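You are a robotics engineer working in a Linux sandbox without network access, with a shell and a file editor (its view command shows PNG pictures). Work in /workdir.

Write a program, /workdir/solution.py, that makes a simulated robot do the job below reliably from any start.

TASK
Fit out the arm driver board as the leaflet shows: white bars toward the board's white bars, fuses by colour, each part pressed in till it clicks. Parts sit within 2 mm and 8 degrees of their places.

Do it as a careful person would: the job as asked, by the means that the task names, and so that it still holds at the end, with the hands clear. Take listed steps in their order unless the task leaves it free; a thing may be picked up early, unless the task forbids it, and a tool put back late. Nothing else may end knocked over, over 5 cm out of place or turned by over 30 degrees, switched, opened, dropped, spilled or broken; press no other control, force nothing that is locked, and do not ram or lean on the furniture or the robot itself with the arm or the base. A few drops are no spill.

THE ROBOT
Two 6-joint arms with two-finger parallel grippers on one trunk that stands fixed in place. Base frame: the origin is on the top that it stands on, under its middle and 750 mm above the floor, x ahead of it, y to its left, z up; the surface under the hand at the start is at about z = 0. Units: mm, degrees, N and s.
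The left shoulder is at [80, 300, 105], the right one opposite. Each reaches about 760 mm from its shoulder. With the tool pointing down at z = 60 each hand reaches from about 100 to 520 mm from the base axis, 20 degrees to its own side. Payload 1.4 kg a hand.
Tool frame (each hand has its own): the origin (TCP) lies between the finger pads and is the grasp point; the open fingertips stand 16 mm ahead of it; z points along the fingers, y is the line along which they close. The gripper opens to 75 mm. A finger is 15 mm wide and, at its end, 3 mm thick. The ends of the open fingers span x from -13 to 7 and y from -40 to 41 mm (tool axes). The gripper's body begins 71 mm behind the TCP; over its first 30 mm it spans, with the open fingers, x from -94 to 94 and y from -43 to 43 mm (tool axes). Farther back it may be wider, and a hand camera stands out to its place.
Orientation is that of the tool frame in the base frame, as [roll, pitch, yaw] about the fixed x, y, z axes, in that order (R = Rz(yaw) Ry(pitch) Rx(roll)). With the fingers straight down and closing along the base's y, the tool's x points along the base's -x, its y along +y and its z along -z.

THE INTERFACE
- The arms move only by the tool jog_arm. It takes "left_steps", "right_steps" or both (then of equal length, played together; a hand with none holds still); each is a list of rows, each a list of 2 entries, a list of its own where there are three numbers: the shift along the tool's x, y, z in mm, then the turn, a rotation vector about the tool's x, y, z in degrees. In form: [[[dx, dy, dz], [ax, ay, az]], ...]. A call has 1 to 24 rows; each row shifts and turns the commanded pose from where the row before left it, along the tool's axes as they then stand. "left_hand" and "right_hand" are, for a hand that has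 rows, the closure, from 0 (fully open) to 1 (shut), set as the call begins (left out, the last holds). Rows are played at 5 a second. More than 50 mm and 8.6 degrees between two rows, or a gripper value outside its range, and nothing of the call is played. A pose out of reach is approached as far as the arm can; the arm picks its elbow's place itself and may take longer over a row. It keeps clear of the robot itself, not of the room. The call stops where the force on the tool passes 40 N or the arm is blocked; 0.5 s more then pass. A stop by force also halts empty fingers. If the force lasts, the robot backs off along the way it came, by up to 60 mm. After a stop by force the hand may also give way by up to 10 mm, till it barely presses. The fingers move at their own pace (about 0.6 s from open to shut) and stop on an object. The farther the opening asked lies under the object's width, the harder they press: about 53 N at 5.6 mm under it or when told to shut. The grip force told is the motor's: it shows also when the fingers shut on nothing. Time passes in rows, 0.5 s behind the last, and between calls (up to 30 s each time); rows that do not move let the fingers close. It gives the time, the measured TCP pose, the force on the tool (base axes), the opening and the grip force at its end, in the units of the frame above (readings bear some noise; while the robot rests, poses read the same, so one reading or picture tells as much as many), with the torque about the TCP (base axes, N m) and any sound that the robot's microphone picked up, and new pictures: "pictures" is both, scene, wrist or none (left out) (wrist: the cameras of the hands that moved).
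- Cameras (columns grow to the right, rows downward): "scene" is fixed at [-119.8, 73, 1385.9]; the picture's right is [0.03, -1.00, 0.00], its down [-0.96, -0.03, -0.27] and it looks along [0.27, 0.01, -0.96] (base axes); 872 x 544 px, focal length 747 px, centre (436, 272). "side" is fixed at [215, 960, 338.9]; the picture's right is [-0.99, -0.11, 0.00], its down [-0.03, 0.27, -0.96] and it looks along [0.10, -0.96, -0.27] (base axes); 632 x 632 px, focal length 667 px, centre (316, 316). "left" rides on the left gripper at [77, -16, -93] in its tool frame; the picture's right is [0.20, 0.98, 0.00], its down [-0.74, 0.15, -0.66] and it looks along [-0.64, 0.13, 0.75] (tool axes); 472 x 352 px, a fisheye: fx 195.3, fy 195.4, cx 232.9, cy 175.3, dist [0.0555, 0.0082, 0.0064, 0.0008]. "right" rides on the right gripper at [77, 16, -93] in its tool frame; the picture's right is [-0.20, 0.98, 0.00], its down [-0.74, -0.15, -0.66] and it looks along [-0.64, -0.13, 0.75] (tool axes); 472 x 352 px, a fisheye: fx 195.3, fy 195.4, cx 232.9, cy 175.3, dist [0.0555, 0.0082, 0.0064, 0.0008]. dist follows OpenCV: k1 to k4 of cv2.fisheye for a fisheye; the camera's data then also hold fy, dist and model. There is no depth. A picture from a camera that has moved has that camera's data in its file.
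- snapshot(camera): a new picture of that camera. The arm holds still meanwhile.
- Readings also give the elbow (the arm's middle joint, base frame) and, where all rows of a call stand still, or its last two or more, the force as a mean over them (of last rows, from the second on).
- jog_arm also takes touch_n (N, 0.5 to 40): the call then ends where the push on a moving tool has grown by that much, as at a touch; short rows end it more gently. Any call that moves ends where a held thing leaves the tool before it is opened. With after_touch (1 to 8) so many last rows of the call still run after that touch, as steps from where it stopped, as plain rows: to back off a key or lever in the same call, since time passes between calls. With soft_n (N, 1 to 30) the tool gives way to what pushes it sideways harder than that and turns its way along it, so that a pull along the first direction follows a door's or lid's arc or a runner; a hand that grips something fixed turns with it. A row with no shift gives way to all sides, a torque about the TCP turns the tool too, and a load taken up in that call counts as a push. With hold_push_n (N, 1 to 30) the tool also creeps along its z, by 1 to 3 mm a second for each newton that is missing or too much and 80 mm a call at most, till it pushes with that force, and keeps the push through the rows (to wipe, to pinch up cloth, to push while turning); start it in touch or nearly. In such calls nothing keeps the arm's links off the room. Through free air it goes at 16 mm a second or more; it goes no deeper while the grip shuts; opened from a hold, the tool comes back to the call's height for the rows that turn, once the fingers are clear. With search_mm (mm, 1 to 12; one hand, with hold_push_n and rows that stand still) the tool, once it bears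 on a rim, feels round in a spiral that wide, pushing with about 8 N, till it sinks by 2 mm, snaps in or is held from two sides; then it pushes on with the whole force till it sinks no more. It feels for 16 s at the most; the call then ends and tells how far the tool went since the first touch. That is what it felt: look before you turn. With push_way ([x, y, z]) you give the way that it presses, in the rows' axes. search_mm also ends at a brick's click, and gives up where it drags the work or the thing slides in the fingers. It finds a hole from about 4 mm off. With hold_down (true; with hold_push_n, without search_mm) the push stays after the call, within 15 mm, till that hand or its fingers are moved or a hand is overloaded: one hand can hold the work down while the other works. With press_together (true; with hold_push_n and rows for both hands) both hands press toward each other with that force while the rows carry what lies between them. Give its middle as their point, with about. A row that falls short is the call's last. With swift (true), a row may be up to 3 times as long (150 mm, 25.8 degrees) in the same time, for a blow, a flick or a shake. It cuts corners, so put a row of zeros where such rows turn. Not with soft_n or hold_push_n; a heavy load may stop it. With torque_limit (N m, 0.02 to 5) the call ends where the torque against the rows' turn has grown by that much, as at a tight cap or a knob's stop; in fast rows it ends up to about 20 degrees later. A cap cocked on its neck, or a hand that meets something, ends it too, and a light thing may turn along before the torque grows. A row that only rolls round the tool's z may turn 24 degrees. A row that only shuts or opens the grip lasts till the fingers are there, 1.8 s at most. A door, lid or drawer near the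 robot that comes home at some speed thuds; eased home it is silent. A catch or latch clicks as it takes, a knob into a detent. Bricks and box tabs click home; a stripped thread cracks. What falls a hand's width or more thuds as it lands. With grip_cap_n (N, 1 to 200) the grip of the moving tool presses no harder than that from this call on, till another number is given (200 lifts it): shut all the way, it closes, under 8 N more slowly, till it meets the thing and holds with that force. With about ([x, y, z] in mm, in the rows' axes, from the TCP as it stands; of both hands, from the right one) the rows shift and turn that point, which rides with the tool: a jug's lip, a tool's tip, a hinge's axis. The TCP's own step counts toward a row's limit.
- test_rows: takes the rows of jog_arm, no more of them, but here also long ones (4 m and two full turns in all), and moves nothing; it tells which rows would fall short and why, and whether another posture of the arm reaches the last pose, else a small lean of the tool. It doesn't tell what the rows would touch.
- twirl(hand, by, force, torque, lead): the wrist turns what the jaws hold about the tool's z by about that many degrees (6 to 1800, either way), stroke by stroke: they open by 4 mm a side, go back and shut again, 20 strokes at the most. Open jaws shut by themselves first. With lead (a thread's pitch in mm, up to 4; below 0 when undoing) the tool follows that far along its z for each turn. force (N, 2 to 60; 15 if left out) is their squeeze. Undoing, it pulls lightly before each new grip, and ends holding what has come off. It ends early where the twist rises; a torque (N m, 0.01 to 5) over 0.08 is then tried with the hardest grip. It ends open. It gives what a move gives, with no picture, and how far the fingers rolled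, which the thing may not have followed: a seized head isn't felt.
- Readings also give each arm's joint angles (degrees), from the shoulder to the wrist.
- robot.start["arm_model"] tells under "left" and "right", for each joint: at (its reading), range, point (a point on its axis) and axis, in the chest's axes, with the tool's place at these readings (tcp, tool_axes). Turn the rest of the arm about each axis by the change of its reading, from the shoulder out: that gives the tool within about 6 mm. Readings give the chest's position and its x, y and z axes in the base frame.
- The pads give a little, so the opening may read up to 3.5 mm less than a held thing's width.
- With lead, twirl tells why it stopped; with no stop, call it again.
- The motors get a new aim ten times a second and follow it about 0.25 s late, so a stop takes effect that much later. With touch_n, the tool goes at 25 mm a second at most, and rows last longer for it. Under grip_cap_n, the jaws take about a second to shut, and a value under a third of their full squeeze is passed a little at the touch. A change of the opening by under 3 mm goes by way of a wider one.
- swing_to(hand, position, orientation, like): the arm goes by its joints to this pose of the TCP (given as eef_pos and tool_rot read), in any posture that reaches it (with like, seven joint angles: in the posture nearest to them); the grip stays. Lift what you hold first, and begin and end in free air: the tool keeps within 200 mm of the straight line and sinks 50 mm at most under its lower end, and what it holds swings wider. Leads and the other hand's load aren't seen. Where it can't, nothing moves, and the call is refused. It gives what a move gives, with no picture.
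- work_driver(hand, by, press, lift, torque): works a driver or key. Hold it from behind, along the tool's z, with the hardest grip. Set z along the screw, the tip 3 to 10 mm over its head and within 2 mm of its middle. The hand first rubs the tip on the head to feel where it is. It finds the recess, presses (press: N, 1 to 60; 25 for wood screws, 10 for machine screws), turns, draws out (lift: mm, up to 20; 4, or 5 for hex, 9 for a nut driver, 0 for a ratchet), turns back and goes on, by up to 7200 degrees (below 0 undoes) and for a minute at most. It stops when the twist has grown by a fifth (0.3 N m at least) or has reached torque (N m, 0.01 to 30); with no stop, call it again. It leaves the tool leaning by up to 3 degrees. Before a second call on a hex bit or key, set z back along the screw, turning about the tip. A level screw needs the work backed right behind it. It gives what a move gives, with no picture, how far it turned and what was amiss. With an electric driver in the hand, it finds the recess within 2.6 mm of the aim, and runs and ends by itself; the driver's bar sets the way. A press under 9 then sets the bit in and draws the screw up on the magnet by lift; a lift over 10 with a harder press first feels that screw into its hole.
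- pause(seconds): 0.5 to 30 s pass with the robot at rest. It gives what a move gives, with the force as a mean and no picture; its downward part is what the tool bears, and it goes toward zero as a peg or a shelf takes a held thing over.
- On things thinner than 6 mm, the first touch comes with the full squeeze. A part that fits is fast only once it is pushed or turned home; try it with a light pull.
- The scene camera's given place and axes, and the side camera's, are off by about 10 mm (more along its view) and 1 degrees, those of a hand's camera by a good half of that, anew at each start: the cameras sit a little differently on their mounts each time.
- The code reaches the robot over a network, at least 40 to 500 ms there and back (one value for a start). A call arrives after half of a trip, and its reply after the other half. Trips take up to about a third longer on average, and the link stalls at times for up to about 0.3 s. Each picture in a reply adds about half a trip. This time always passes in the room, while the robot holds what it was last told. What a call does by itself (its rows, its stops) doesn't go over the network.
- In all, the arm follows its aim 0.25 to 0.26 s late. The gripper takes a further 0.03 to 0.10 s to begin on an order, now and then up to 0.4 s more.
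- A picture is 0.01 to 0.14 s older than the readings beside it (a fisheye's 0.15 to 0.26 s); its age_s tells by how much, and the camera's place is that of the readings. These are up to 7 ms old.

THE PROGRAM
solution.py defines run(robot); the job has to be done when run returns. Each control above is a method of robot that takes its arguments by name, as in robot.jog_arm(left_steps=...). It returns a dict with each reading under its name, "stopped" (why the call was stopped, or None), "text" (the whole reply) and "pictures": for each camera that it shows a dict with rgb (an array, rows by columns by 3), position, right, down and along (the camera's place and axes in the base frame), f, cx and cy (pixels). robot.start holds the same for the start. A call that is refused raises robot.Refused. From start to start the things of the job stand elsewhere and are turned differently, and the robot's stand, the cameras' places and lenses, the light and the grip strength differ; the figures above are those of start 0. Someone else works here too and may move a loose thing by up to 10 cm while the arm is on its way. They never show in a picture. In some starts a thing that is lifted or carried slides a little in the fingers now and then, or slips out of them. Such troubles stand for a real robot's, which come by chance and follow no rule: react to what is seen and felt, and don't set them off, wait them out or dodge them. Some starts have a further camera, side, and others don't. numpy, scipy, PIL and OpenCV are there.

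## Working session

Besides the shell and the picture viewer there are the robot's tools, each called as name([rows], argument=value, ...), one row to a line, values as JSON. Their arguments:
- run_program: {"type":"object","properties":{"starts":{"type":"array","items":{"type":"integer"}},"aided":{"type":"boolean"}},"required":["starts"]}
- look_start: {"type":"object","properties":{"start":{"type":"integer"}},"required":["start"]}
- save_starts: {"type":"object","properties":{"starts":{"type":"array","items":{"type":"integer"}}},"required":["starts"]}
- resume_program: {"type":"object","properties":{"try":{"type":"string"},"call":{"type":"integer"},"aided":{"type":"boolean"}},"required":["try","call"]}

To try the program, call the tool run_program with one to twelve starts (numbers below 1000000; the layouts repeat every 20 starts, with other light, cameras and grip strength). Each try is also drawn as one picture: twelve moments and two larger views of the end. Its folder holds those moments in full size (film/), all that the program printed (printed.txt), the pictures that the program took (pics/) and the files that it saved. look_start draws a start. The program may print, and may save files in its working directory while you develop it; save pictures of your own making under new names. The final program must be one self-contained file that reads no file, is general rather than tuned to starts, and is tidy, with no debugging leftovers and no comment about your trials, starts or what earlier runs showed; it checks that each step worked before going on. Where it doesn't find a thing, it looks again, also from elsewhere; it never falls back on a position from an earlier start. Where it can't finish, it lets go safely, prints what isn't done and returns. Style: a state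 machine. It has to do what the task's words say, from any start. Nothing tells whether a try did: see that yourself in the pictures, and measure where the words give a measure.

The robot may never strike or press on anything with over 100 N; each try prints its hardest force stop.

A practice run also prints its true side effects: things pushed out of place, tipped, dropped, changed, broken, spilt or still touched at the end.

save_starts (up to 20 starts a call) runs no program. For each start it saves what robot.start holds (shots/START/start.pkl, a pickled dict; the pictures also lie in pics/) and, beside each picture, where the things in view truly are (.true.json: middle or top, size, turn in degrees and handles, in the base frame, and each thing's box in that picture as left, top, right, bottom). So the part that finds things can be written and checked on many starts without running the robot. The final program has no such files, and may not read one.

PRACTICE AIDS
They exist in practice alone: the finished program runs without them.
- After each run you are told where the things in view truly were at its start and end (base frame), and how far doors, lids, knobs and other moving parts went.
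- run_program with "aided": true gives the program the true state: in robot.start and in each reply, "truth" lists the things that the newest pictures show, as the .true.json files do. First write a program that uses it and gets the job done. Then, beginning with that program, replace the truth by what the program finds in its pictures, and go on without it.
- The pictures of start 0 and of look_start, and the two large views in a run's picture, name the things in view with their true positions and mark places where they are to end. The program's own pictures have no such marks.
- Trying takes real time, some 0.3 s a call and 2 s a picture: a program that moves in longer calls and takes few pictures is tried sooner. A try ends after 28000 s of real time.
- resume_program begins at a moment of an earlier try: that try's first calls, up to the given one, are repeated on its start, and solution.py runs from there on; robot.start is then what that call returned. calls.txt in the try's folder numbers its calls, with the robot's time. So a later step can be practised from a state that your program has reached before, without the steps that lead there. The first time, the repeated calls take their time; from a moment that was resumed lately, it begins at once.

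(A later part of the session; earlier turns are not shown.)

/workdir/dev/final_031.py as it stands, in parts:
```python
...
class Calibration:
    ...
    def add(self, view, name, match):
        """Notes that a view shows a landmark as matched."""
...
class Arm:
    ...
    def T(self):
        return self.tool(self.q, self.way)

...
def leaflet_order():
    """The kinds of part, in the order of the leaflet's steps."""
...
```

run_program(starts=[70,71,72,73,74,75,76,77,78,79], aided=false)

```text
start 70: the program ran to its end; ended at 2003 s after 701 calls; force stops 0; side effects: none; picture: runs/031_start70/film.png
truly, at the start (base frame, mm): arm driver board middle [276.0, -189.0, 13.0], turned -85.0 degrees; purple driver module middle [309.0, 126.0, 18.0], turned -28.0 degrees; purple driver module middle [307.0, 30.0, 18.0], turned -18.0 degrees; purple driver module middle [177.0, 108.0, 14.0], turned 161.0 degrees; purple driver module middle [319.0, 194.0, 19.0], turned 126.0 degrees; black processor module middle [396.0, 151.0, 12.0], turned 134.0 degrees; blue display module middle [458.0, 142.0, 12.0], turned -80.0 degrees; orange relay middle [431.0, -266.0, 17.0], turned -40.0 degrees; green terminal plug middle [176.0, -352.0, 12.0], turned -179.0 degrees; orange relay middle [386.0, -584.0, 21.0], turned -163.0 degrees; green terminal plug middle [241.0, -441.0, 16.0], turned -100.0 degrees; red fuse middle [230.0, -494.0, 6.0], turned 27.0 degrees; blue fuse middle [275.0, -596.0, 6.0], turned -102.0 degrees; yellow fuse middle [288.0, -439.0, 6.0], turned 76.0 degrees; blue t-shirt middle [311.0, 372.0, 28.0], its own corners (two of the hem, then the upper outer ends) [[252.0, 320.0, 2.0], [290.0, 408.0, 1.0], [369.0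, 308.0, 1.0], [327.0, 325.0, 37.0]], the middle of its top edge [335.0, 335.0, 29.0], 22% lying open; fuses and relays tray middle [360.0, -475.0, 21.0], turned -90.0 degrees
truly, at the end (base frame, mm): arm driver board middle [275.0, -189.0, 13.0], turned -85.0 degrees; purple driver module middle [315.0, -164.0, 31.0], turned -85.0 degrees; purple driver module middle [322.0, -252.0, 32.0], turned -86.0 degrees; purple driver module middle [311.0, -120.0, 31.0], turned -86.0 degrees; purple driver module middle [319.0, -208.0, 32.0], turned -85.0 degrees; black processor module middle [265.0, -134.0, 26.0], turned -85.0 degrees; blue display module middle [270.0, -193.0, 25.0], turned -86.0 degrees; orange relay middle [276.0, -267.0, 34.0], turned -86.0 degrees; green terminal plug middle [233.0, -259.0, 28.0], turned -85.0 degrees; orange relay middle [273.0, -233.0, 34.0], turned -85.0 degrees; green terminal plug middle [230.0, -219.0, 28.0], turned -86.0 degrees; red fuse middle [222.0, -122.0, 28.0], turned -85.0 degrees; blue fuse middle [224.0, -151.0, 28.0], turned -85.0 degrees; yellow fuse middle [227.0, -181.0, 28.0], turned 95.0 degrees; blue t-shirt middle [311.0, 372.0, 28.0], its own corners (two of the hem, then the upper outer ends) [[252.0, 320.0, 2.0], [290.0, 408.0, 1.0], [369.0, 308.0, 1.0], [327.0, 325.0, 37.0]], the middle of its top edge [335.0, 335.0, 29.0], 22% lying open; fuses and relays tray middle [363.0, -479.0, 21.0], turned -90.0 degrees
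processor: the fingers stopped at 14.8 mm, not at 23.5 mm
driver: it did not click
driver: it has to be held otherwise
driver: it did not click
driver: it did not click
driver: it did not click
driver: it did not click
driver: it is jammed in its socket
driver: it did not click
driver: it is jammed in its socket
blue fuse: the fingers did not get to their place
plug: the fingers did not get to their place
plug: hand_over: out of reach
plug: it has to be held otherwise
relay: it has to be held otherwise
relay: it did not click
All parts are fitted.

start 71: the program ran to its end; ended at 1421 s after 507 calls; force stops 0; side effects: none; picture: runs/031_start71/film.png
truly, at the start (base frame, mm): arm driver board middle [320.0, 0.0, 13.0], turned -90.0 degrees; purple driver module middle [277.0, 366.0, 18.0], turned 26.0 degrees; purple driver module middle [163.0, 330.0, 14.0], turned -37.0 degrees; purple driver module middle [148.0, 84.0, 14.0], turned 124.0 degrees; purple driver module middle [341.0, 339.0, 18.0], turned 120.0 degrees; black processor module middle [451.0, -29.0, 8.0], turned -14.0 degrees; blue display module middle [162.0, 211.0, 8.0], turned -171.0 degrees; orange relay middle [451.0, -92.0, 17.0], turned -137.0 degrees; green terminal plug middle [494.0, -302.0, 16.0], turned 111.0 degrees; orange relay middle [393.0, -160.0, 21.0], turned -103.0 degrees; green terminal plug middle [437.0, -167.0, 16.0], turned -76.0 degrees; red fuse middle [160.0, -233.0, 2.0], turned -71.0 degrees; blue fuse middle [223.0, -373.0, 10.0], turned 118.0 degrees; yellow fuse middle [247.0, -169.0, 6.0], turned -124.0 degrees; modules tray middle [360.0, 275.0, 21.0], turned -90.0 degrees; fuses and relays tray middle [360.0, -275.0, 21.0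], turned -90.0 degrees
truly, at the end (base frame, mm): arm driver board middle [320.0, 0.0, 13.0], turned -90.0 degrees; purple driver module middle [362.0, -66.0, 32.0], turned -90.0 degrees; purple driver module middle [361.0, 65.0, 32.0], turned -89.0 degrees; purple driver module middle [362.0, -22.0, 32.0], turned -91.0 degrees; purple driver module middle [361.0, 22.0, 31.0], turned -89.0 degrees; black processor module middle [314.0, 56.0, 25.0], turned -90.0 degrees; blue display module middle [314.0, -3.0, 25.0], turned -91.0 degrees; orange relay middle [314.0, -78.0, 34.0], turned -92.0 degrees; green terminal plug middle [272.0, -66.0, 28.0], turned -88.0 degrees; orange relay middle [314.0, -43.0, 34.0], turned -89.0 degrees; green terminal plug middle [272.0, -26.0, 28.0], turned -88.0 degrees; red fuse middle [272.0, 72.0, 28.0], turned -90.0 degrees; blue fuse middle [272.0, 42.0, 28.0], turned 90.0 degrees; yellow fuse middle [272.0, 12.0, 28.0], turned -90.0 degrees; red plug middle [250.0, -548.0, 10.0], turned -180.0 degrees; blue plug middle [212.0, -549.0, 9.0], turned -180.0 degrees
driver: it did not click
driver: it did not click
red fuse: the fingers did not get to their place
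red fuse: locate: out of reach
red fuse: locate: out of reach
plug: it has to be held otherwise
plug: it cannot be taken where it lies
plug: it seems to have moved
plug: the fingers did not get to their place
plug: it is not where it was
All parts are fitted.

start 72: the program ran to its end; ended at 1884 s after 606 calls; force stops 0; side effects: none; picture: runs/031_start72/film.png
truly, at the start (base frame, mm): arm driver board middle [320.0, 0.0, 13.0], turned -90.0 degrees; purple driver module middle [283.0, 370.0, 18.0], turned 169.0 degrees; purple driver module middle [249.0, 109.0, 14.0], turned -81.0 degrees; purple driver module middle [471.0, 201.0, 18.0], turned -120.0 degrees; purple driver module middle [157.0, 206.0, 14.0], turned -40.0 degrees; black processor module middle [454.0, 28.0, 8.0], turned -145.0 degrees; blue display module middle [402.0, 272.0, 12.0], turned -161.0 degrees; orange relay middle [436.0, -321.0, 21.0], turned -95.0 degrees; green terminal plug middle [434.0, -38.0, 12.0], turned 129.0 degrees; orange relay middle [380.0, -197.0, 21.0], turned 103.0 degrees; green terminal plug middle [297.0, -390.0, 16.0], turned -23.0 degrees; red fuse middle [217.0, -219.0, 6.0], turned -86.0 degrees; blue fuse middle [230.0, -285.0, 6.0], turned 43.0 degrees; yellow fuse middle [229.0, -172.0, 6.0], turned -44.0 degrees; modules tray middle [360.0, 275.0, 21.0], turned -90.0 degrees; fuses and relays tray middle [355.0, -265.0, 21.0], turned -89.0 degrees
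truly, at the end (base frame, mm): arm driver board middle [320.0, 0.0, 13.0], turned -90.0 degrees; purple driver module middle [362.0, 22.0, 32.0], turned -90.0 degrees; purple driver module middle [361.0, -66.0, 32.0], turned -89.0 degrees; purple driver module middle [361.0, -22.0, 32.0], turned -90.0 degrees; purple driver module middle [362.0, 66.0, 32.0], turned -91.0 degrees; black processor module middle [314.0, 56.0, 25.0], turned -90.0 degrees; blue display module middle [314.0, -3.0, 25.0], turned -90.0 degrees; orange relay middle [314.0, -43.0, 34.0], turned -91.0 degrees; green terminal plug middle [272.0, -66.0, 28.0], turned -92.0 degrees; orange relay middle [314.0, -78.0, 34.0], turned -91.0 degrees; green terminal plug middle [272.0, -26.0, 28.0], turned -90.0 degrees; red fuse middle [272.0, 72.0, 28.0], turned 90.0 degrees; blue fuse middle [272.0, 42.0, 28.0], turned 90.0 degrees; yellow fuse middle [272.0, 12.0, 28.0], turned -90.0 degrees; red plug middle [250.0, -548.0, 10.0], turned -180.0 degrees; blue plug middle [212.0, -549.0, 9.0], turned -180.0 degrees
driver: it seems to have moved
driver: it is not where it was
driver: it is held another way round
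driver: it is held another way round
driver: it has slid in the fingers
driver: the fingers stopped at 0.0 mm, not at 16.8 mm
driver: the fingers stopped at 0.0 mm, not at 16.8 mm
driver: the fingers stopped at 0.0 mm, not at 16.8 mm
driver: it cannot go on as it is held
red fuse: the fingers did not get to their place
blue fuse: none is in sight
blue fuse: the fingers did not get to their place
blue fuse: the fingers did not get to their place
relay: it did not click
All parts are fitted.

start 73: the program ran to its end; ended at 1786 s after 592 calls; force stops 0; side effects: none; picture: runs/031_start73/film.png
truly, at the start (base frame, mm): arm driver board middle [369.0, -111.0, 13.0], turned -12.0 degrees; purple driver module middle [384.0, 82.0, 18.0], turned -66.0 degrees; purple driver module middle [167.0, -82.0, 14.0], turned 131.0 degrees; purple driver module middle [180.0, 101.0, 14.0], turned 42.0 degrees; purple driver module middle [328.0, 289.0, 18.0], turned 25.0 degrees; black processor module middle [260.0, 143.0, 13.0], turned -12.0 degrees; blue display module middle [465.0, 297.0, 12.0], turned -90.0 degrees; orange relay middle [373.0, -489.0, 21.0], turned -165.0 degrees; green terminal plug middle [129.0, -136.0, 12.0], turned 95.0 degrees; orange relay middle [206.0, -389.0, 19.0], turned 0.0 degrees; green terminal plug middle [224.0, -92.0, 12.0], turned -36.0 degrees; red fuse middle [299.0, -409.0, 6.0], turned 93.0 degrees; blue fuse middle [237.0, -446.0, 6.0], turned -153.0 degrees; yellow fuse middle [252.0, -271.0, 6.0], turned 113.0 degrees; fuses and relays tray middle [360.0, -375.0, 21.0], turned -90.0 degrees; modules tray middle [360.0, 175.0, 21.0], turned -90.0 degrees
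truly, at the end (base frame, mm): arm driver board middle [369.0, -111.0, 13.0], turned -12.0 degrees; purple driver module middle [356.0, -67.0, 32.0], turned -11.0 degrees; purple driver module middle [313.0, -58.0, 32.0], turned -12.0 degrees; purple driver module middle [399.0, -75.0, 31.0], turned -12.0 degrees; purple driver module middle [442.0, -84.0, 32.0], turned -11.0 degrees; black processor module middle [313.0, -106.0, 26.0], turned -12.0 degrees; blue display module middle [371.0, -117.0, 25.0], turned -12.0 degrees; orange relay middle [410.0, -126.0, 34.0], turned -10.0 degrees; green terminal plug middle [424.0, -171.0, 28.0], turned -10.0 degrees; orange relay middle [445.0, -133.0, 34.0], turned -11.0 degrees; green terminal plug middle [385.0, -163.0, 28.0], turned -12.0 degrees; red fuse middle [289.0, -144.0, 28.0], turned 168.0 degrees; blue fuse middle [319.0, -150.0, 28.0], turned -12.0 degrees; yellow fuse middle [348.0, -156.0, 28.0], turned 168.0 degrees; blue t-shirt middle [311.0, 472.0, 28.0], its own corners (two of the hem, then the upper outer ends) [[252.0, 420.0, 2.0], [290.0, 508.0, 1.0], [369.0, 408.0, 1.0], [327.0, 425.0, 37.0]], the middle of its top edge [335.0, 435.0, 29.0], 22% lying open; fuses and relays tray middle [365.0, -368.0, 21.0], turned -90.0 degrees
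driver: it did not click
driver: it did not click
driver: it did not click
driver: it is jammed in its socket
driver: it did not click
driver: it did not click
blue fuse: the fingers stopped at 0.0 mm, not at 18.4 mm
blue fuse: it has slid in the fingers
blue fuse: it has to be held otherwise
yellow fuse: no way to its seat as it is held
yellow fuse: the fingers did not get to their place
yellow fuse: it has to be held otherwise
relay: it is not where it was
relay: it did not click
relay: it did not click
All parts are fitted.

start 74: the program ran to its end; ended at 2272 s after 772 calls; force stops 0; side effects: none; picture: runs/031_start74/film.png
truly, at the start (base frame, mm): arm driver board middle [315.0, -126.0, 13.0], turned 2.0 degrees; purple driver module middle [435.0, -1.0, 14.0], turned 14.0 degrees; purple driver module middle [336.0, -4.0, 14.0], turned -160.0 degrees; purple driver module middle [416.0, 260.0, 18.0], turned 149.0 degrees; purple driver module middle [385.0, 74.0, 18.0], turned 96.0 degrees; black processor module middle [354.0, 152.0, 13.0], turned -117.0 degrees; blue display module middle [158.0, 114.0, 8.0], turned -5.0 degrees; orange relay middle [399.0, -496.0, 21.0], turned -128.0 degrees; green terminal plug middle [162.0, -376.0, 12.0], turned -165.0 degrees; orange relay middle [456.0, -104.0, 17.0], turned -84.0 degrees; green terminal plug middle [161.0, -488.0, 12.0], turned 37.0 degrees; red fuse middle [279.0, -390.0, 6.0], turned -179.0 degrees; blue fuse middle [159.0, -435.0, 2.0], turned 134.0 degrees; yellow fuse middle [205.0, -244.0, 8.0], turned -90.0 degrees; fuses and relays tray middle [360.0, -375.0, 21.0], turned -90.0 degrees; modules tray middle [360.0, 175.0, 21.0], turned -90.0 degrees
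truly, at the end (base frame, mm): arm driver board middle [261.0, -142.0, 13.0], turned 3.0 degrees; purple driver module middle [194.0, -104.0, 31.0], turned 2.0 degrees; purple driver module middle [237.0, -102.0, 32.0], turned 3.0 degrees; purple driver module middle [325.0, -98.0, 31.0], turned 2.0 degrees; purple driver module middle [282.0, -100.0, 32.0], turned 2.0 degrees; black processor module middle [206.0, -151.0, 25.0], turned 3.0 degrees; blue display module middle [265.0, -148.0, 25.0], turned 3.0 degrees; orange relay middle [305.0, -146.0, 34.0], turned 2.0 degrees; green terminal plug middle [290.0, -189.0, 28.0], turned 3.0 degrees; orange relay middle [339.0, -144.0, 34.0], turned 2.0 degrees; green terminal plug middle [330.0, -187.0, 28.0], turned 5.0 degrees; red fuse middle [191.0, -194.0, 28.0], turned 3.0 degrees; blue fuse middle [222.0, -192.0, 28.0], turned -177.0 degrees; yellow fuse middle [251.0, -191.0, 28.0], turned -177.0 degrees; blue t-shirt middle [311.0, 472.0, 28.0], its own corners (two of the hem, then the upper outer ends) [[252.0, 420.0, 2.0], [290.0, 508.0, 1.0], [369.0, 408.0, 1.0], [327.0, 425.0, 37.0]], the middle of its top edge [335.0, 435.0, 29.0], 22% lying open; red plug middle [250.0, -648.0, 10.0], turned -180.0 degrees
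driver: locate: no free way
red fuse: the fingers stopped at 0.0 mm, not at 4.5 mm
red fuse: the fingers stopped at 0.0 mm, not at 4.5 mm
red fuse: the fingers did not get to their place
red fuse: it cannot go on as it is held
red fuse: it did not click
red fuse: it has to be held otherwise
red fuse: it did not click
red fuse: it did not click
red fuse: it did not click
red fuse: it did not click
red fuse: it did not click
red fuse: it did not click
red fuse: it has to be held otherwise
red fuse: it cannot go on as it is held
red fuse: the fingers stopped at 0.0 mm, not at 18.4 mm
red fuse: it is not where it was
yellow fuse: it cannot be taken where it lies
yellow fuse: it is not where it was
yellow fuse: it has to be held otherwise
red fuse: the fingers stopped at 0.0 mm, not at 4.5 mm
red fuse: the fingers stopped at 0.0 mm, not at 4.5 mm
red fuse: the fingers stopped at 0.0 mm, not at 4.5 mm
red fuse: it cannot go on as it is held
All parts are fitted.

start 75: the program ran to its end; ended at 1558 s after 481 calls; force stops 0; side effects: none; picture: runs/031_start75/film.png
truly, at the start (base frame, mm): arm driver board middle [310.0, -1.0, 13.0], turned -89.0 degrees; purple driver module middle [147.0, -53.0, 14.0], turned -5.0 degrees; purple driver module middle [263.0, 388.0, 18.0], turned -30.0 degrees; purple driver module middle [447.0, 396.0, 18.0], turned -54.0 degrees; purple driver module middle [293.0, 172.0, 19.0], turned 167.0 degrees; black processor module middle [467.0, 268.0, 12.0], turned 114.0 degrees; blue display module middle [442.0, 31.0, 8.0], turned 7.0 degrees; orange relay middle [403.0, -235.0, 21.0], turned 169.0 degrees; green terminal plug middle [455.0, -26.0, 12.0], turned -99.0 degrees; orange relay middle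 [357.0, -341.0, 21.0], turned 88.0 degrees; green terminal plug middle [91.0, -26.0, 12.0], turned 71.0 degrees; red fuse middle [223.0, -223.0, 6.0], turned 162.0 degrees; blue fuse middle [251.0, -295.0, 6.0], turned 31.0 degrees; yellow fuse middle [169.0, -175.0, 2.0], turned 159.0 degrees; fuses and relays tray middle [360.0, -275.0, 21.0], turned -90.0 degrees; modules tray middle [344.0, 296.0, 21.0], turned -86.0 degrees
truly, at the end (base frame, mm): arm driver board middle [310.0, -1.0, 13.0], turned -89.0 degrees; purple driver module middle [350.0, 66.0, 32.0], turned -88.0 degrees; purple driver module middle [352.0, 22.0, 32.0], turned -89.0 degrees; purple driver module middle [353.0, -66.0, 32.0], turned -88.0 degrees; purple driver module middle [352.0, -22.0, 32.0], turned -88.0 degrees; black processor module middle [303.0, 55.0, 25.0], turned -88.0 degrees; blue display module middle [305.0, -4.0, 25.0], turned -88.0 degrees; orange relay middle [306.0, -79.0, 34.0], turned -90.0 degrees; green terminal plug middle [263.0, -28.0, 28.0], turned -90.0 degrees; orange relay middle [305.0, -44.0, 34.0], turned -89.0 degrees; green terminal plug middle [264.0, -68.0, 28.0], turned -91.0 degrees; red fuse middle [261.0, 70.0, 28.0], turned 91.0 degrees; blue fuse middle [262.0, 40.0, 28.0], turned -89.0 degrees; yellow fuse middle [262.0, 10.0, 28.0], turned 91.0 degrees; red plug middle [250.0, -548.0, 10.0], turned -180.0 degrees; blue plug middle [212.0, -549.0, 9.0], turned -180.0 degrees
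display: the fingers stopped at 0.0 mm, not at 32.8 mm
driver: it did not click
blue fuse: none is in sight
plug: it has to be held otherwise
plug: it has to be held otherwise
relay: it cannot be taken where it lies
All parts are fitted.

start 76: the program ran to its end; ended at 1516 s after 545 calls; force stops 0; side effects: none; picture: runs/031_start76/film.png
truly, at the start (base frame, mm): arm driver board middle [304.0, 5.0, 13.0], turned -90.0 degrees; purple driver module middle [230.0, 371.0, 18.0], turned 159.0 degrees; purple driver module middle [280.0, 165.0, 18.0], turned -99.0 degrees; purple driver module middle [488.0, 308.0, 18.0], turned -17.0 degrees; purple driver module middle [175.0, 133.0, 14.0], turned 30.0 degrees; black processor module middle [233.0, 278.0, 12.0], turned -99.0 degrees; blue display module middle [411.0, 335.0, 12.0], turned -15.0 degrees; orange relay middle [430.0, 42.0, 17.0], turned -88.0 degrees; green terminal plug middle [413.0, -157.0, 16.0], turned 139.0 degrees; orange relay middle [433.0, -338.0, 21.0], turned -130.0 degrees; green terminal plug middle [280.0, -174.0, 16.0], turned 74.0 degrees; red fuse middle [249.0, -223.0, 6.0], turned 9.0 degrees; blue fuse middle [272.0, -287.0, 6.0], turned 69.0 degrees; yellow fuse middle [247.0, -159.0, 6.0], turned -169.0 degrees; modules tray middle [360.0, 275.0, 21.0], turned -90.0 degrees; fuses and relays tray middle [336.0, -260.0, 21.0], turned -93.0 degrees
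truly, at the end (base frame, mm): arm driver board middle [304.0, 5.0, 13.0], turned -91.0 degrees; purple driver module middle [345.0, -61.0, 32.0], turned -90.0 degrees; purple driver module middle [346.0, 27.0, 32.0], turned -90.0 degrees; purple driver module middle [345.0, -17.0, 31.0], turned -90.0 degrees; purple driver module middle [346.0, 71.0, 31.0], turned -90.0 degrees; black processor module middle [299.0, 61.0, 25.0], turned -90.0 degrees; blue display module middle [298.0, 2.0, 25.0], turned -91.0 degrees; orange relay middle [298.0, -73.0, 34.0], turned -90.0 degrees; green terminal plug middle [256.0, -20.0, 28.0], turned -93.0 degrees; orange relay middle [298.0, -38.0, 34.0], turned -89.0 degrees; green terminal plug middle [256.0, -60.0, 28.0], turned -90.0 degrees; red fuse middle [257.0, 78.0, 28.0], turned 89.0 degrees; blue fuse middle [257.0, 48.0, 28.0], turned -91.0 degrees; yellow fuse middle [257.0, 18.0, 28.0], turned 89.0 degrees; red plug middle [250.0, -548.0, 10.0], turned -180.0 degrees; blue t-shirt middle [311.0, 572.0, 28.0], its own corners (two of the hem, then the upper outer ends) [[252.0, 520.0, 2.0], [290.0, 608.0, 1.0], [369.0, 508.0, 1.0], [327.0, 525.0, 37.0]], the middle of its top edge [335.0, 535.0, 29.0], 22% lying open
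driver: it did not click
driver: it did not click
driver: it has to be held otherwise
driver: the board or the part has shifted
blue fuse: the fingers did not get to their place
blue fuse: the fingers did not get to their place
blue fuse: it has to be held otherwise
yellow fuse: it seems to have moved
yellow fuse: pick: out of reach
yellow fuse: it cannot be taken where it lies
yellow fuse: it cannot be taken where it lies
yellow fuse: it cannot be taken where it lies
yellow fuse: it is not where it was
yellow fuse: it cannot be taken where it lies
All parts are fitted.

start 77: the program ran to its end; ended at 1461 s after 507 calls; force stops 0; side effects: none; picture: runs/031_start77/film.png
truly, at the start (base frame, mm): arm driver board middle [272.0, -102.0, 13.0], turned -100.0 degrees; purple driver module middle [426.0, -44.0, 14.0], turned -33.0 degrees; purple driver module middle [538.0, 265.0, 12.0], turned -7.0 degrees; purple driver module middle [179.0, 187.0, 14.0], turned 15.0 degrees; purple driver module middle [251.0, 91.0, 19.0], turned 136.0 degrees; black processor module middle [257.0, 286.0, 13.0], turned -78.0 degrees; blue display module middle [424.0, 288.0, 12.0], turned -25.0 degrees; orange relay middle [441.0, -459.0, 21.0], turned 156.0 degrees; green terminal plug middle [476.0, -150.0, 12.0], turned 14.0 degrees; orange relay middle [467.0, -285.0, 12.0], turned -50.0 degrees; green terminal plug middle [430.0, -275.0, 16.0], turned -23.0 degrees; red fuse middle [230.0, -370.0, 6.0], turned -119.0 degrees; blue fuse middle [271.0, -494.0, 6.0], turned -61.0 degrees; yellow fuse middle [239.0, -320.0, 6.0], turned 158.0 degrees; fuses and relays tray middle [344.0, -387.0, 21.0], turned -95.0 degrees; modules tray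 middle [360.0, 175.0, 21.0], turned -90.0 degrees
truly, at the end (base frame, mm): arm driver board middle [274.0, -101.0, 13.0], turned -99.0 degrees; purple driver module middle [312.0, -129.0, 32.0], turned -100.0 degrees; purple driver module middle [305.0, -173.0, 32.0], turned -99.0 degrees; purple driver module middle [325.0, -43.0, 31.0], turned -98.0 degrees; purple driver module middle [318.0, -86.0, 32.0], turned -99.0 degrees; black processor module middle [277.0, -45.0, 25.0], turned -100.0 degrees; blue display module middle [268.0, -103.0, 25.0], turned -99.0 degrees; orange relay middle [256.0, -177.0, 34.0], turned -100.0 degrees; green terminal plug middle [222.0, -119.0, 28.0], turned -99.0 degrees; orange relay middle [261.0, -143.0, 34.0], turned -100.0 degrees; green terminal plug middle [216.0, -159.0, 28.0], turned -99.0 degrees; red fuse middle [238.0, -22.0, 28.0], turned -99.0 degrees; blue fuse middle [233.0, -52.0, 28.0], turned 81.0 degrees; yellow fuse middle [228.0, -81.0, 28.0], turned -99.0 degrees; blue t-shirt middle [311.0, 472.0, 28.0], its own corners (two of the hem, then the upper outer ends) [[252.0, 420.0, 2.0], [290.0, 508.0, 1.0], [369.0, 408.0, 1.0], [327.0, 425.0, 37.0]], the middle of its top edge [335.0, 435.0, 29.0], 22% lying open; fuses and relays tray middle [344.0, -381.0, 21.0], turned -96.0 degrees
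processor: the fingers stopped at 0.0 mm, not at 23.5 mm
processor: it is not where it was
driver: it did not click
driver: it is jammed in its socket
blue fuse: it has slid in the fingers
blue fuse: it has slid in the fingers
blue fuse: the fingers did not get to their place
yellow fuse: the fingers stopped at 13.3 mm, not at 18.4 mm
relay: it did not click
relay: it did not click
All parts are fitted.

start 78: the program ran to its end; ended at 1492 s after 474 calls; force stops 0; side effects: none; picture: runs/031_start78/film.png
truly, at the start (base frame, mm): arm driver board middle [303.0, -5.0, 13.0], turned -95.0 degrees; purple driver module middle [382.0, 179.0, 18.0], turned 125.0 degrees; purple driver module middle [458.0, 371.0, 18.0], turned -84.0 degrees; purple driver module middle [166.0, 121.0, 14.0], turned 16.0 degrees; purple driver module middle [304.0, 170.0, 18.0], turned 123.0 degrees; black processor module middle [159.0, 298.0, 8.0], turned -62.0 degrees; blue display module middle [208.0, 222.0, 10.0], turned -105.0 degrees; orange relay middle [439.0, -247.0, 21.0], turned 101.0 degrees; green terminal plug middle [224.0, -291.0, 16.0], turned 15.0 degrees; orange relay middle [394.0, -248.0, 21.0], turned 0.0 degrees; green terminal plug middle [439.0, -61.0, 12.0], turned -178.0 degrees; red fuse middle [175.0, -239.0, 2.0], turned 22.0 degrees; blue fuse middle [243.0, -345.0, 6.0], turned -135.0 degrees; yellow fuse middle [252.0, -178.0, 6.0], turned 2.0 degrees; modules tray middle [360.0, 275.0, 21.0], turned -90.0 degrees; fuses and relays tray middle [360.0, -275.0, 21.0], turned -90.0 degrees
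truly, at the end (base frame, mm): arm driver board middle [304.0, -5.0, 13.0], turned -95.0 degrees; purple driver module middle [340.0, -74.0, 32.0], turned -95.0 degrees; purple driver module middle [343.0, -30.0, 32.0], turned -94.0 degrees; purple driver module middle [347.0, 13.0, 32.0], turned -94.0 degrees; purple driver module middle [351.0, 57.0, 32.0], turned -94.0 degrees; black processor module middle [303.0, 51.0, 25.0], turned -95.0 degrees; blue display module middle [298.0, -8.0, 25.0], turned -95.0 degrees; orange relay middle [291.0, -82.0, 34.0], turned -94.0 degrees; green terminal plug middle [250.0, -67.0, 28.0], turned -95.0 degrees; orange relay middle [294.0, -47.0, 34.0], turned -95.0 degrees; green terminal plug middle [254.0, -27.0, 28.0], turned -96.0 degrees; red fuse middle [262.0, 71.0, 28.0], turned -95.0 degrees; blue fuse middle [260.0, 41.0, 28.0], turned -95.0 degrees; yellow fuse middle [257.0, 11.0, 28.0], turned -95.0 degrees; red plug middle [250.0, -548.0, 10.0], turned -180.0 degrees; blue plug middle [212.0, -549.0, 9.0], turned -180.0 degrees
driver: it did not click
driver: it has to be held otherwise
relay: it did not click
All parts are fitted.

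start 79: the program ran to its end; ended at 1925 s after 676 calls; force stops 0; side effects: none; picture: runs/031_start79/film.png
truly, at the start (base frame, mm): arm driver board middle [295.0, -92.0, 13.0], turned -95.0 degrees; purple driver module middle [398.0, 113.0, 18.0], turned -174.0 degrees; purple driver module middle [471.0, 141.0, 18.0], turned 157.0 degrees; purple driver module middle [387.0, 201.0, 19.0], turned -45.0 degrees; purple driver module middle [473.0, -161.0, 14.0], turned -51.0 degrees; black processor module middle [155.0, 93.0, 8.0], turned 102.0 degrees; blue display module middle [309.0, 295.0, 12.0], turned -162.0 degrees; orange relay middle [242.0, -496.0, 21.0], turned -52.0 degrees; green terminal plug middle [416.0, -20.0, 12.0], turned 26.0 degrees; orange relay middle [332.0, -328.0, 21.0], turned 0.0 degrees; green terminal plug middle [437.0, -356.0, 16.0], turned 13.0 degrees; red fuse middle [173.0, -359.0, 2.0], turned 15.0 degrees; blue fuse middle [201.0, -421.0, 7.0], turned -104.0 degrees; yellow fuse middle [234.0, -308.0, 6.0], turned -76.0 degrees; fuses and relays tray middle [360.0, -375.0, 21.0], turned -90.0 degrees; modules tray middle [360.0, 175.0, 21.0], turned -90.0 degrees
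truly, at the end (base frame, mm): arm driver board middle [295.0, -92.0, 13.0], turned -95.0 degrees; purple driver module middle [334.0, -117.0, 31.0], turned -96.0 degrees; purple driver module middle [330.0, -162.0, 32.0], turned -96.0 degrees; purple driver module middle [339.0, -74.0, 32.0], turned -96.0 degrees; purple driver module middle [343.0, -30.0, 32.0], turned -96.0 degrees; black processor module middle [295.0, -36.0, 26.0], turned -95.0 degrees; blue display module middle [289.0, -94.0, 25.0], turned -95.0 degrees; orange relay middle [282.0, -169.0, 34.0], turned -96.0 degrees; green terminal plug middle [241.0, -153.0, 28.0], turned -94.0 degrees; orange relay middle [285.0, -134.0, 34.0], turned -95.0 degrees; green terminal plug middle [245.0, -113.0, 28.0], turned -96.0 degrees; red fuse middle [254.0, -16.0, 28.0], turned -95.0 degrees; blue fuse middle [252.0, -45.0, 28.0], turned 85.0 degrees; yellow fuse middle [249.0, -75.0, 28.0], turned -95.0 degrees; blue t-shirt middle [311.0, 472.0, 28.0], its own corners (two of the hem, then the upper outer ends) [[252.0, 420.0, 2.0], [290.0, 508.0, 1.0], [369.0, 408.0, 1.0], [327.0, 425.0, 37.0]], the middle of its top edge [335.0, 435.0, 29.0], 22% lying open; red plug middle [250.0, -648.0, 10.0], turned -180.0 degrees
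display: it seems to have moved
display: it is not where it was
display: it has to be held otherwise
driver: it did not click
driver: it did not click
driver: release: stopped in row 4 (left hand): the held thing left the tool; the commanded pose is now the measured one
driver: the fingers did not get to their place
red fuse: the fingers did not get to their place
blue fuse: the fingers did not get to their place
blue fuse: the fingers did not get to their place
plug: the fingers did not get to their place
relay: it has to be held otherwise
relay: it did not click
relay: it has to be held otherwise
relay: the board or the part has shifted
relay: it did not click
relay: it did not click
relay: it did not click
relay: it did not click
relay: it has to be held otherwise
relay: it cannot go on as it is held
All parts are fitted.
```

```bash
cd /workdir; ls runs/031_start74 | head; cat runs/031_start74/calls.txt | head -5; ls runs/031_start74/pics | wc -l; ls runs/031_start74/film; grep -n "Kind(" -A3 src/g_parts.py | head -60; cat tmp/sheet.py
```

```text
calls.txt
film
film.png
pics
printed.txt
solution.py
1 1.8 s swing_to
2 4.3 s jog_arm
3 5.4 s swing_to
4 7.6 s jog_arm
5 10.7 s jog_arm
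616
00_0s.png
01_61s.png
02_113s.png
03_222s.png
04_354s.png
05_548s.png
06_756s.png
07_997s.png
08_1246s.png
09_1550s.png
10_1906s.png
11_2272s.png
94:    return Kind(4, colour + " fuse", fuse_solids(colour), (colour,), faces, [(x, -47.6, 19.3)], 24.9, ups)
95-
96-
97-def leaflet_order():
--
110:    return [Kind(2, "display", display_solids(), dark, display, [(3, -5.6, 17.4)], 23),
111:            Kind(2, "processor", processor_solids(), dark, processor, [(-56, -5.6, 17.4)], 23),
112:            Kind(3, "driver", driver_solids(), ("purple",), driver, [(x, 41.24, 17.8) for x in DRIVER_X], 23),
113-            *map(fuse_kind, ("red", "blue", "yellow"), FUSE_X),
114:            Kind(5, "plug", plug_solids(), ("green",), plug, [(x, -47.6, 16.8) for x in PLUG_X], 24.9),
115:            Kind(6, "relay", relay_solids(), ("orange",), relay, [(x, -5.6, 17.2) for x in RELAY_X], 25.4)]
import sys,glob,cv2,numpy as np
run,a,b=sys.argv[1],int(sys.argv[2]),int(sys.argv[3]); s=float(sys.argv[4]) if len(sys.argv)>4 else .8
fs=[f for f in sorted(glob.glob('/workdir/runs/%s/pics/*.png'%run),key=lambda f:int(f.split('/')[-1].split('_')[0])) if a<=int(f.split('/')[-1].split('_')[0])<=b and ('left' in f or 'right' in f)]
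ims=[]
for f in fs:
    im=cv2.resize(cv2.imread(f),None,fx=s,fy=s,interpolation=cv2.INTER_AREA); cv2.putText(im,f.split('/')[-1][:-4],(2,14),0,.5,(0,255,255),1); ims.append(im)
k=int(1600//ims[0].shape[1])
while len(ims)%k: ims.append(0*ims[0])
cv2.imwrite('/workdir/tmp/s.png',np.vstack([np.hstack(ims[i:i+k]) for i in range(0,len(ims),k)]))
```

View /workdir/runs/031_start74/film.png

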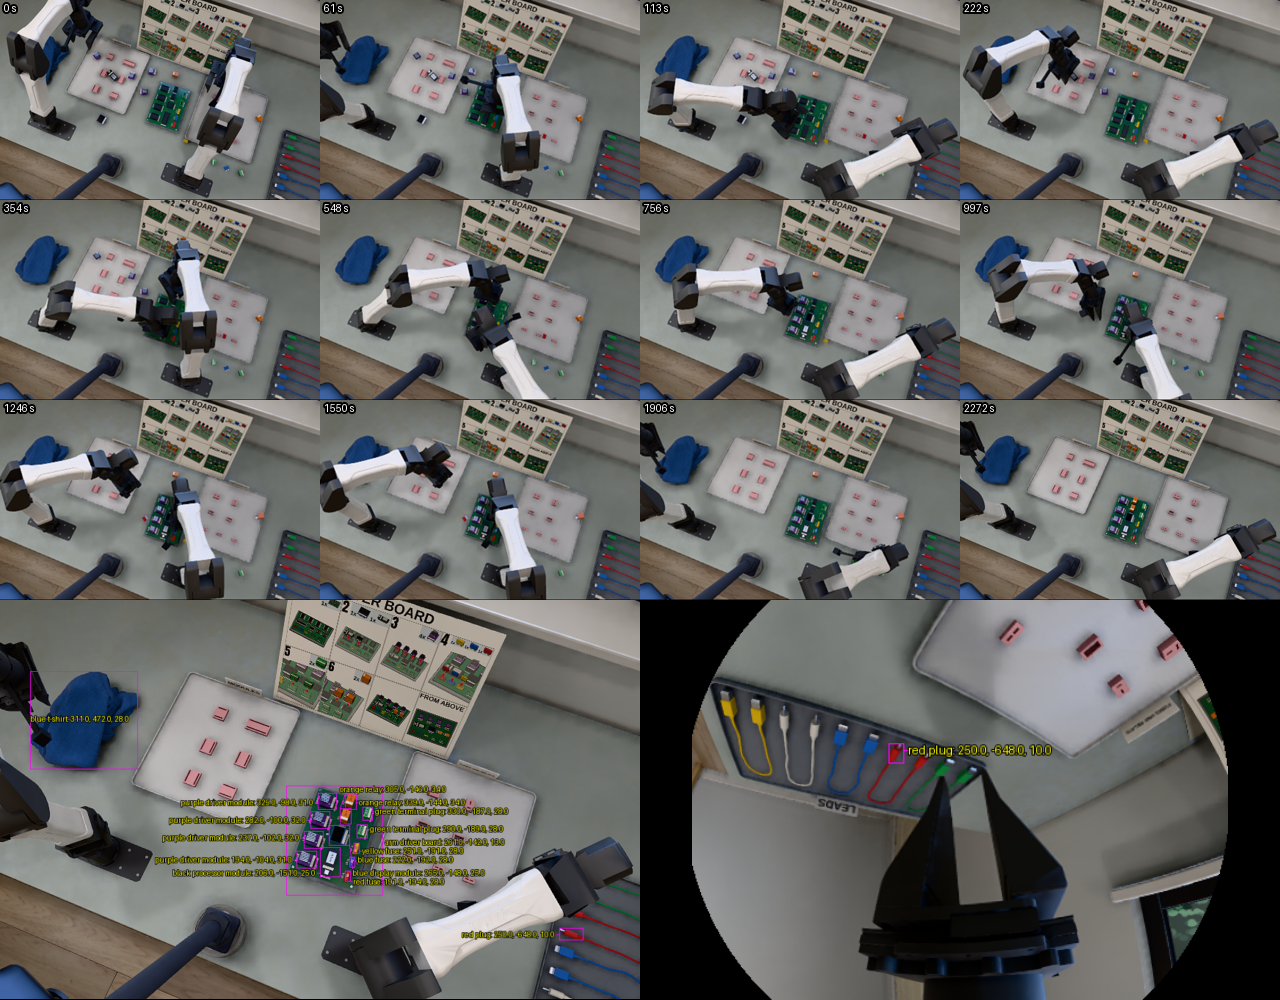

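```bash
cd /workdir; cat > tmp/meas31.py <<'E'
import numpy as np, importlib.util
s=importlib.util.spec_from_file_location('f','dev/final_031.py'); f=importlib.util.module_from_spec(s); s.loader.exec_module(f)
# board x,y,yaw ; drivers ; processor ; display ; relays ; plugs ; red, blue, yellow
D={
70:((275,-189,-85),[(315,-164,31,-85),(322,-252,32,-86),(311,-120,31,-86),(319,-208,32,-85)],[(265,-134,26,-85)],[(270,-193,25,-86)],[(276,-267,34,-86),(273,-233,34,-85)],[(233,-259,28,-85),(230,-219,28,-86)],[(222,-122,28,-85)],[(224,-151,28,-85)],[(227,-181,28,95)]),
71:((320,0,-90),[(362,-66,32,-90),(361,65,32,-89),(362,-22,32,-91),(361,22,31,-89)],[(314,56,25,-90)],[(314,-3,25,-91)],[(314,-78,34,-92),(314,-43,34,-89)],[(272,-66,28,-88),(272,-26,28,-88)],[(272,72,28,-90)],[(272,42,28,90)],[(272,12,28,-90)]),
72:((320,0,-90),[(362,22,32,-90),(361,-66,32,-89),(361,-22,32,-90),(362,66,32,-91)],[(314,56,25,-90)],[(314,-3,25,-90)],[(314,-43,34,-91),(314,-78,34,-91)],[(272,-66,28,-92),(272,-26,28,-90)],[(272,72,28,90)],[(272,42,28,90)],[(272,12,28,-90)]),
73:((369,-111,-12),[(356,-67,32,-11),(313,-58,32,-12),(399,-75,31,-12),(442,-84,32,-11)],[(313,-106,26,-12)],[(371,-117,25,-12)],[(410,-126,34,-10),(445,-133,34,-11)],[(424,-171,28,-10),(385,-163,28,-12)],[(289,-144,28,168)],[(319,-150,28,-12)],[(348,-156,28,168)]),
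74:((261,-142,3),[(194,-104,31,2),(237,-102,32,3),(325,-98,31,2),(282,-100,32,2)],[(206,-151,25,3)],[(265,-148,25,3)],[(305,-146,34,2),(339,-144,34,2)],[(290,-189,28,3),(330,-187,28,5)],[(191,-194,28,3)],[(222,-192,28,-177)],[(251,-191,28,-177)]),
75:((310,-1,-89),[(350,66,32,-88),(352,22,32,-89),(353,-66,32,-88),(352,-22,32,-88)],[(303,55,25,-88)],[(305,-4,25,-88)],[(306,-79,34,-90),(305,-44,34,-89)],[(263,-28,28,-90),(264,-68,28,-91)],[(261,70,28,91)],[(262,40,28,-89)],[(262,10,28,91)]),
76:((304,5,-91),[(345,-61,32,-90),(346,27,32,-90),(345,-17,31,-90),(346,71,31,-90)],[(299,61,25,-90)],[(298,2,25,-91)],[(298,-73,34,-90),(298,-38,34,-89)],[(256,-20,28,-93),(256,-60,28,-90)],[(257,78,28,89)],[(257,48,28,-91)],[(257,18,28,89)]),
77:((274,-101,-99),[(312,-129,32,-100),(305,-173,32,-99),(325,-43,31,-98),(318,-86,32,-99)],[(277,-45,25,-100)],[(268,-103,25,-99)],[(256,-177,34,-100),(261,-143,34,-100)],[(222,-119,28,-99),(216,-159,28,-99)],[(238,-22,28,-99)],[(233,-52,28,81)],[(228,-81,28,-99)]),
78:((304,-5,-95),[(340,-74,32,-95),(343,-30,32,-94),(347,13,32,-94),(351,57,32,-94)],[(303,51,25,-95)],[(298,-8,25,-95)],[(291,-82,34,-94),(294,-47,34,-95)],[(250,-67,28,-95),(254,-27,28,-96)],[(262,71,28,-95)],[(260,41,28,-95)],[(257,11,28,-95)]),
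79:((295,-92,-95),[(334,-117,31,-96),(330,-162,32,-96),(339,-74,32,-96),(343,-30,32,-96)],[(295,-36,26,-95)],[(289,-94,25,-95)],[(282,-169,34,-96),(285,-134,34,-95)],[(241,-153,28,-94),(245,-113,28,-96)],[(254,-16,28,-95)],[(252,-45,28,85)],[(249,-75,28,-95)]),
}
K={k.name:k for k in f.leaflet_order()}
names=['driver','processor','display','relay','plug','red fuse','blue fuse','yellow fuse']; Z=[31.6,25.3,25,34,28,28,28,28]
for st,(b,*P) in D.items():
    a=np.radians(b[2]); R=np.array([[np.cos(a),-np.sin(a)],[np.sin(a),np.cos(a)]]); w=[0,0,0]
    for n,z,ps in zip(names,Z,P):
        seats=np.array([np.array(x)[:2] if np.ndim(x)==1 else x[:2,3] for x in K[n].seats]); used=set()
        for p in ps:
            l=R.T@(np.array(p[:2])-b[:2]); d=np.linalg.norm(seats-l,axis=1); used.add(d.argmin())
            m=180 if 'fuse' in n else 360
            w=np.maximum(w,[d.min(),abs(p[2]-z),abs((p[3]-b[2]+m/2)%m-m/2)])
        assert len(used)==len(seats)
    print(st,'worst xy %.1f  z %.1f  yaw %.0f'%tuple(w))
E
python3 tmp/meas31.py; python3 - <<'E'
import cv2,numpy as np
fs=['00_0s','01_61s','02_113s','11_2272s']
ims=[cv2.imread('/workdir/runs/031_start74/film/%s.png'%f) for f in fs]
print(ims[0].shape)
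ims=[cv2.resize(i,(800,500)) for i in ims]
cv2.imwrite('/workdir/tmp/s.png',np.vstack([np.hstack(ims[:2]),np.hstack(ims[2:])]))
E
sed -n 1,60p runs/031_start74/calls.txt | tr '\n' ';'
```

```text
70 worst xy 1.2  z 0.7  yaw 1
71 worst xy 1.0  z 0.6  yaw 2
72 worst xy 0.8  z 0.4  yaw 2
73 worst xy 1.5  z 0.7  yaw 2
74 worst xy 1.2  z 0.6  yaw 2
75 worst xy 1.2  z 0.4  yaw 2
76 worst xy 1.2  z 0.6  yaw 2
77 worst xy 1.1  z 0.6  yaw 1
78 worst xy 0.9  z 0.4  yaw 1
79 worst xy 1.3  z 0.7  yaw 1
(400, 640, 3)
1 1.8 s swing_to;2 4.3 s jog_arm;3 5.4 s swing_to;4 7.6 s jog_arm;5 10.7 s jog_arm;6 17.1 s jog_arm;7 21.5 s jog_arm;8 27.0 s jog_arm;9 31.1 s jog_arm;10 38.2 s jog_arm;11 39.1 s jog_arm;12 46.0 s jog_arm;13 48.2 s jog_arm;14 53.2 s jog_arm;15 57.5 s jog_arm;16 61.5 s jog_arm;17 64.3 s jog_arm;18 68.8 s jog_arm;19 71.6 s jog_arm;20 78.3 s jog_arm;21 81.9 s jog_arm;22 84.8 s jog_arm;23 90.2 s jog_arm;24 95.5 s jog_arm;25 101.2 s jog_arm;26 102.1 s jog_arm;27 107.3 s jog_arm;28 113.2 s jog_arm;29 146.7 s jog_arm;30 150.4 s jog_arm;31 157.3 s jog_arm;32 162.9 s jog_arm;33 164.7 s jog_arm;34 165.9 s jog_arm;35 167.7 s jog_arm;36 169.6 s jog_arm;37 171.4 s jog_arm;38 174.8 s jog_arm;39 179.5 s jog_arm;40 181.1 s jog_arm;41 182.7 s jog_arm;42 185.8 s jog_arm;43 187.3 s jog_arm;44 191.9 s jog_arm;45 194.0 s jog_arm;46 195.6 s jog_arm;47 197.6 s jog_arm;48 199.1 s jog_arm;49 202.7 s jog_arm;50 208.4 s jog_arm;51 210.0 s jog_arm;52 213.5 s jog_arm;53 222.2 s jog_arm;54 225.8 s jog_arm;55 227.5 s jog_arm;56 228.9 s jog_arm;57 230.6 s jog_arm;58 232.4 s jog_arm;59 234.0 s jog_arm;60 235.9 s jog_arm;
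```

View /workdir/tmp/s.png

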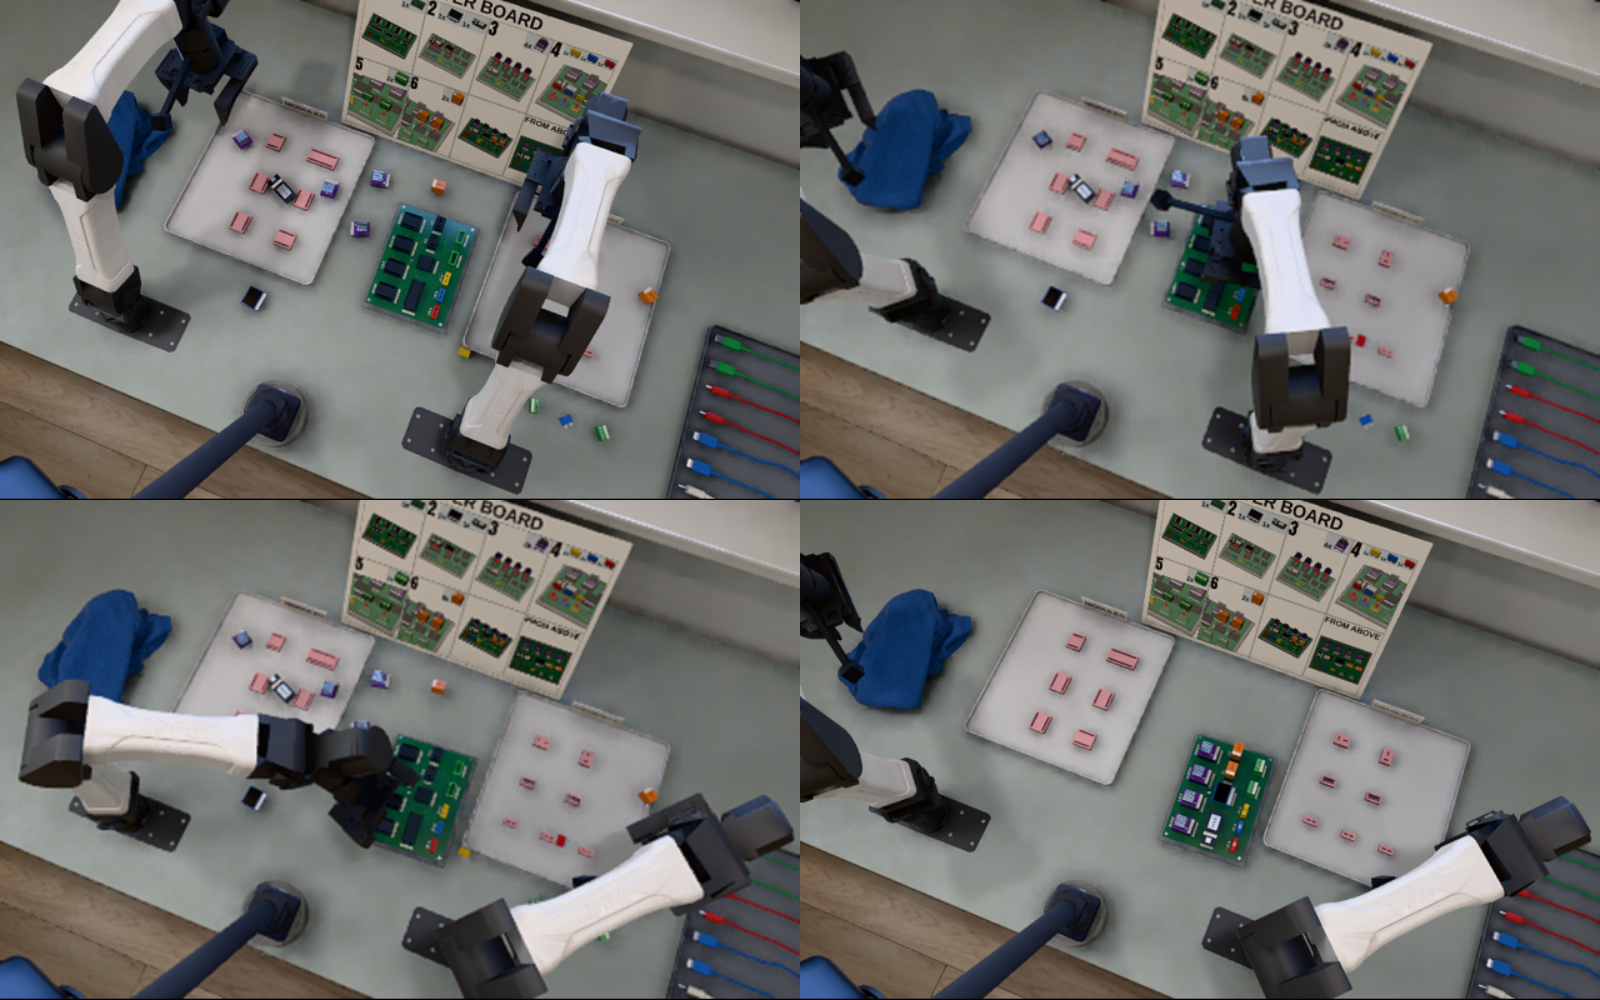

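```bash
cd /workdir; for s in 79 74 72; do echo == $s; head -c 600 runs/031_start$s/printed.txt; ls runs/031_start$s/pics | head -8; done; grep -v "jog_arm$" runs/031_start79/calls.txt | head -20; cat runs/031_start79/pics/$(ls runs/031_start79/pics | grep json | sed -n 30p)
```

```text
== 79
display: it seems to have moved
display: it is not where it was
display: it has to be held otherwise
driver: it did not click
driver: it did not click
driver: release: stopped in row 4 (left hand): the held thing left the tool; the commanded pose is now the measured one
driver: the fingers did not get to their place
red fuse: the fingers did not get to their place
blue fuse: the fingers did not get to their place
blue fuse: the fingers did not get to their place
plug: the fingers did not get to their place
relay: it has to be held otherwise
relay: it did not click
relay: it has to be held othe000_left.json
000_left.png
000_right.json
000_right.png
000_scene.json
000_scene.png
000_side.json
000_side.png
== 74
driver: locate: no free way
red fuse: the fingers stopped at 0.0 mm, not at 4.5 mm
red fuse: the fingers stopped at 0.0 mm, not at 4.5 mm
red fuse: the fingers did not get to their place
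red fuse: it cannot go on as it is held
red fuse: it did not click
red fuse: it has to be held otherwise
red fuse: it did not click
red fuse: it did not click
red fuse: it did not click
red fuse: it did not click
red fuse: it did not click
red fuse: it did not click
red fuse: it has to be held otherwise
red fuse: it cannot go on as it is held
red fuse: the fingers stopped at 0.0 mm, not at 18.4 mm
red fuse: it000_left.json
000_left.png
000_right.json
000_right.png
000_scene.json
000_scene.png
000_side.json
000_side.png
== 72
driver: it seems to have moved
driver: it is not where it was
driver: it is held another way round
driver: it is held another way round
driver: it has slid in the fingers
driver: the fingers stopped at 0.0 mm, not at 16.8 mm
driver: the fingers stopped at 0.0 mm, not at 16.8 mm
driver: the fingers stopped at 0.0 mm, not at 16.8 mm
driver: it cannot go on as it is held
red fuse: the fingers did not get to their place
blue fuse: none is in sight
blue fuse: the fingers did not get to their place
blue fuse: the fingers did not get to their place
relay: it did not click
All parts are fitted.
000_left.json
000_left.png
000_right.json
000_right.png
000_scene.json
000_scene.png
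000_side.json
000_side.png
1 1.7 s swing_to
3 5.1 s swing_to
208 641.8 s swing_to
{"position": [344.3, 351.1, 143.8], "right": [0.9722, -0.134, 0.1922], "down": [-0.2343, -0.5553, 0.798], "along": [-0.0002, -0.8208, -0.5712], "f": 195.3, "cx": 232.9, "cy": 175.3, "fy": 195.4, "dist": [0.0555, 0.0082, 0.0064, 0.0008], "model": "fisheye", "age_s": 0.237}
```

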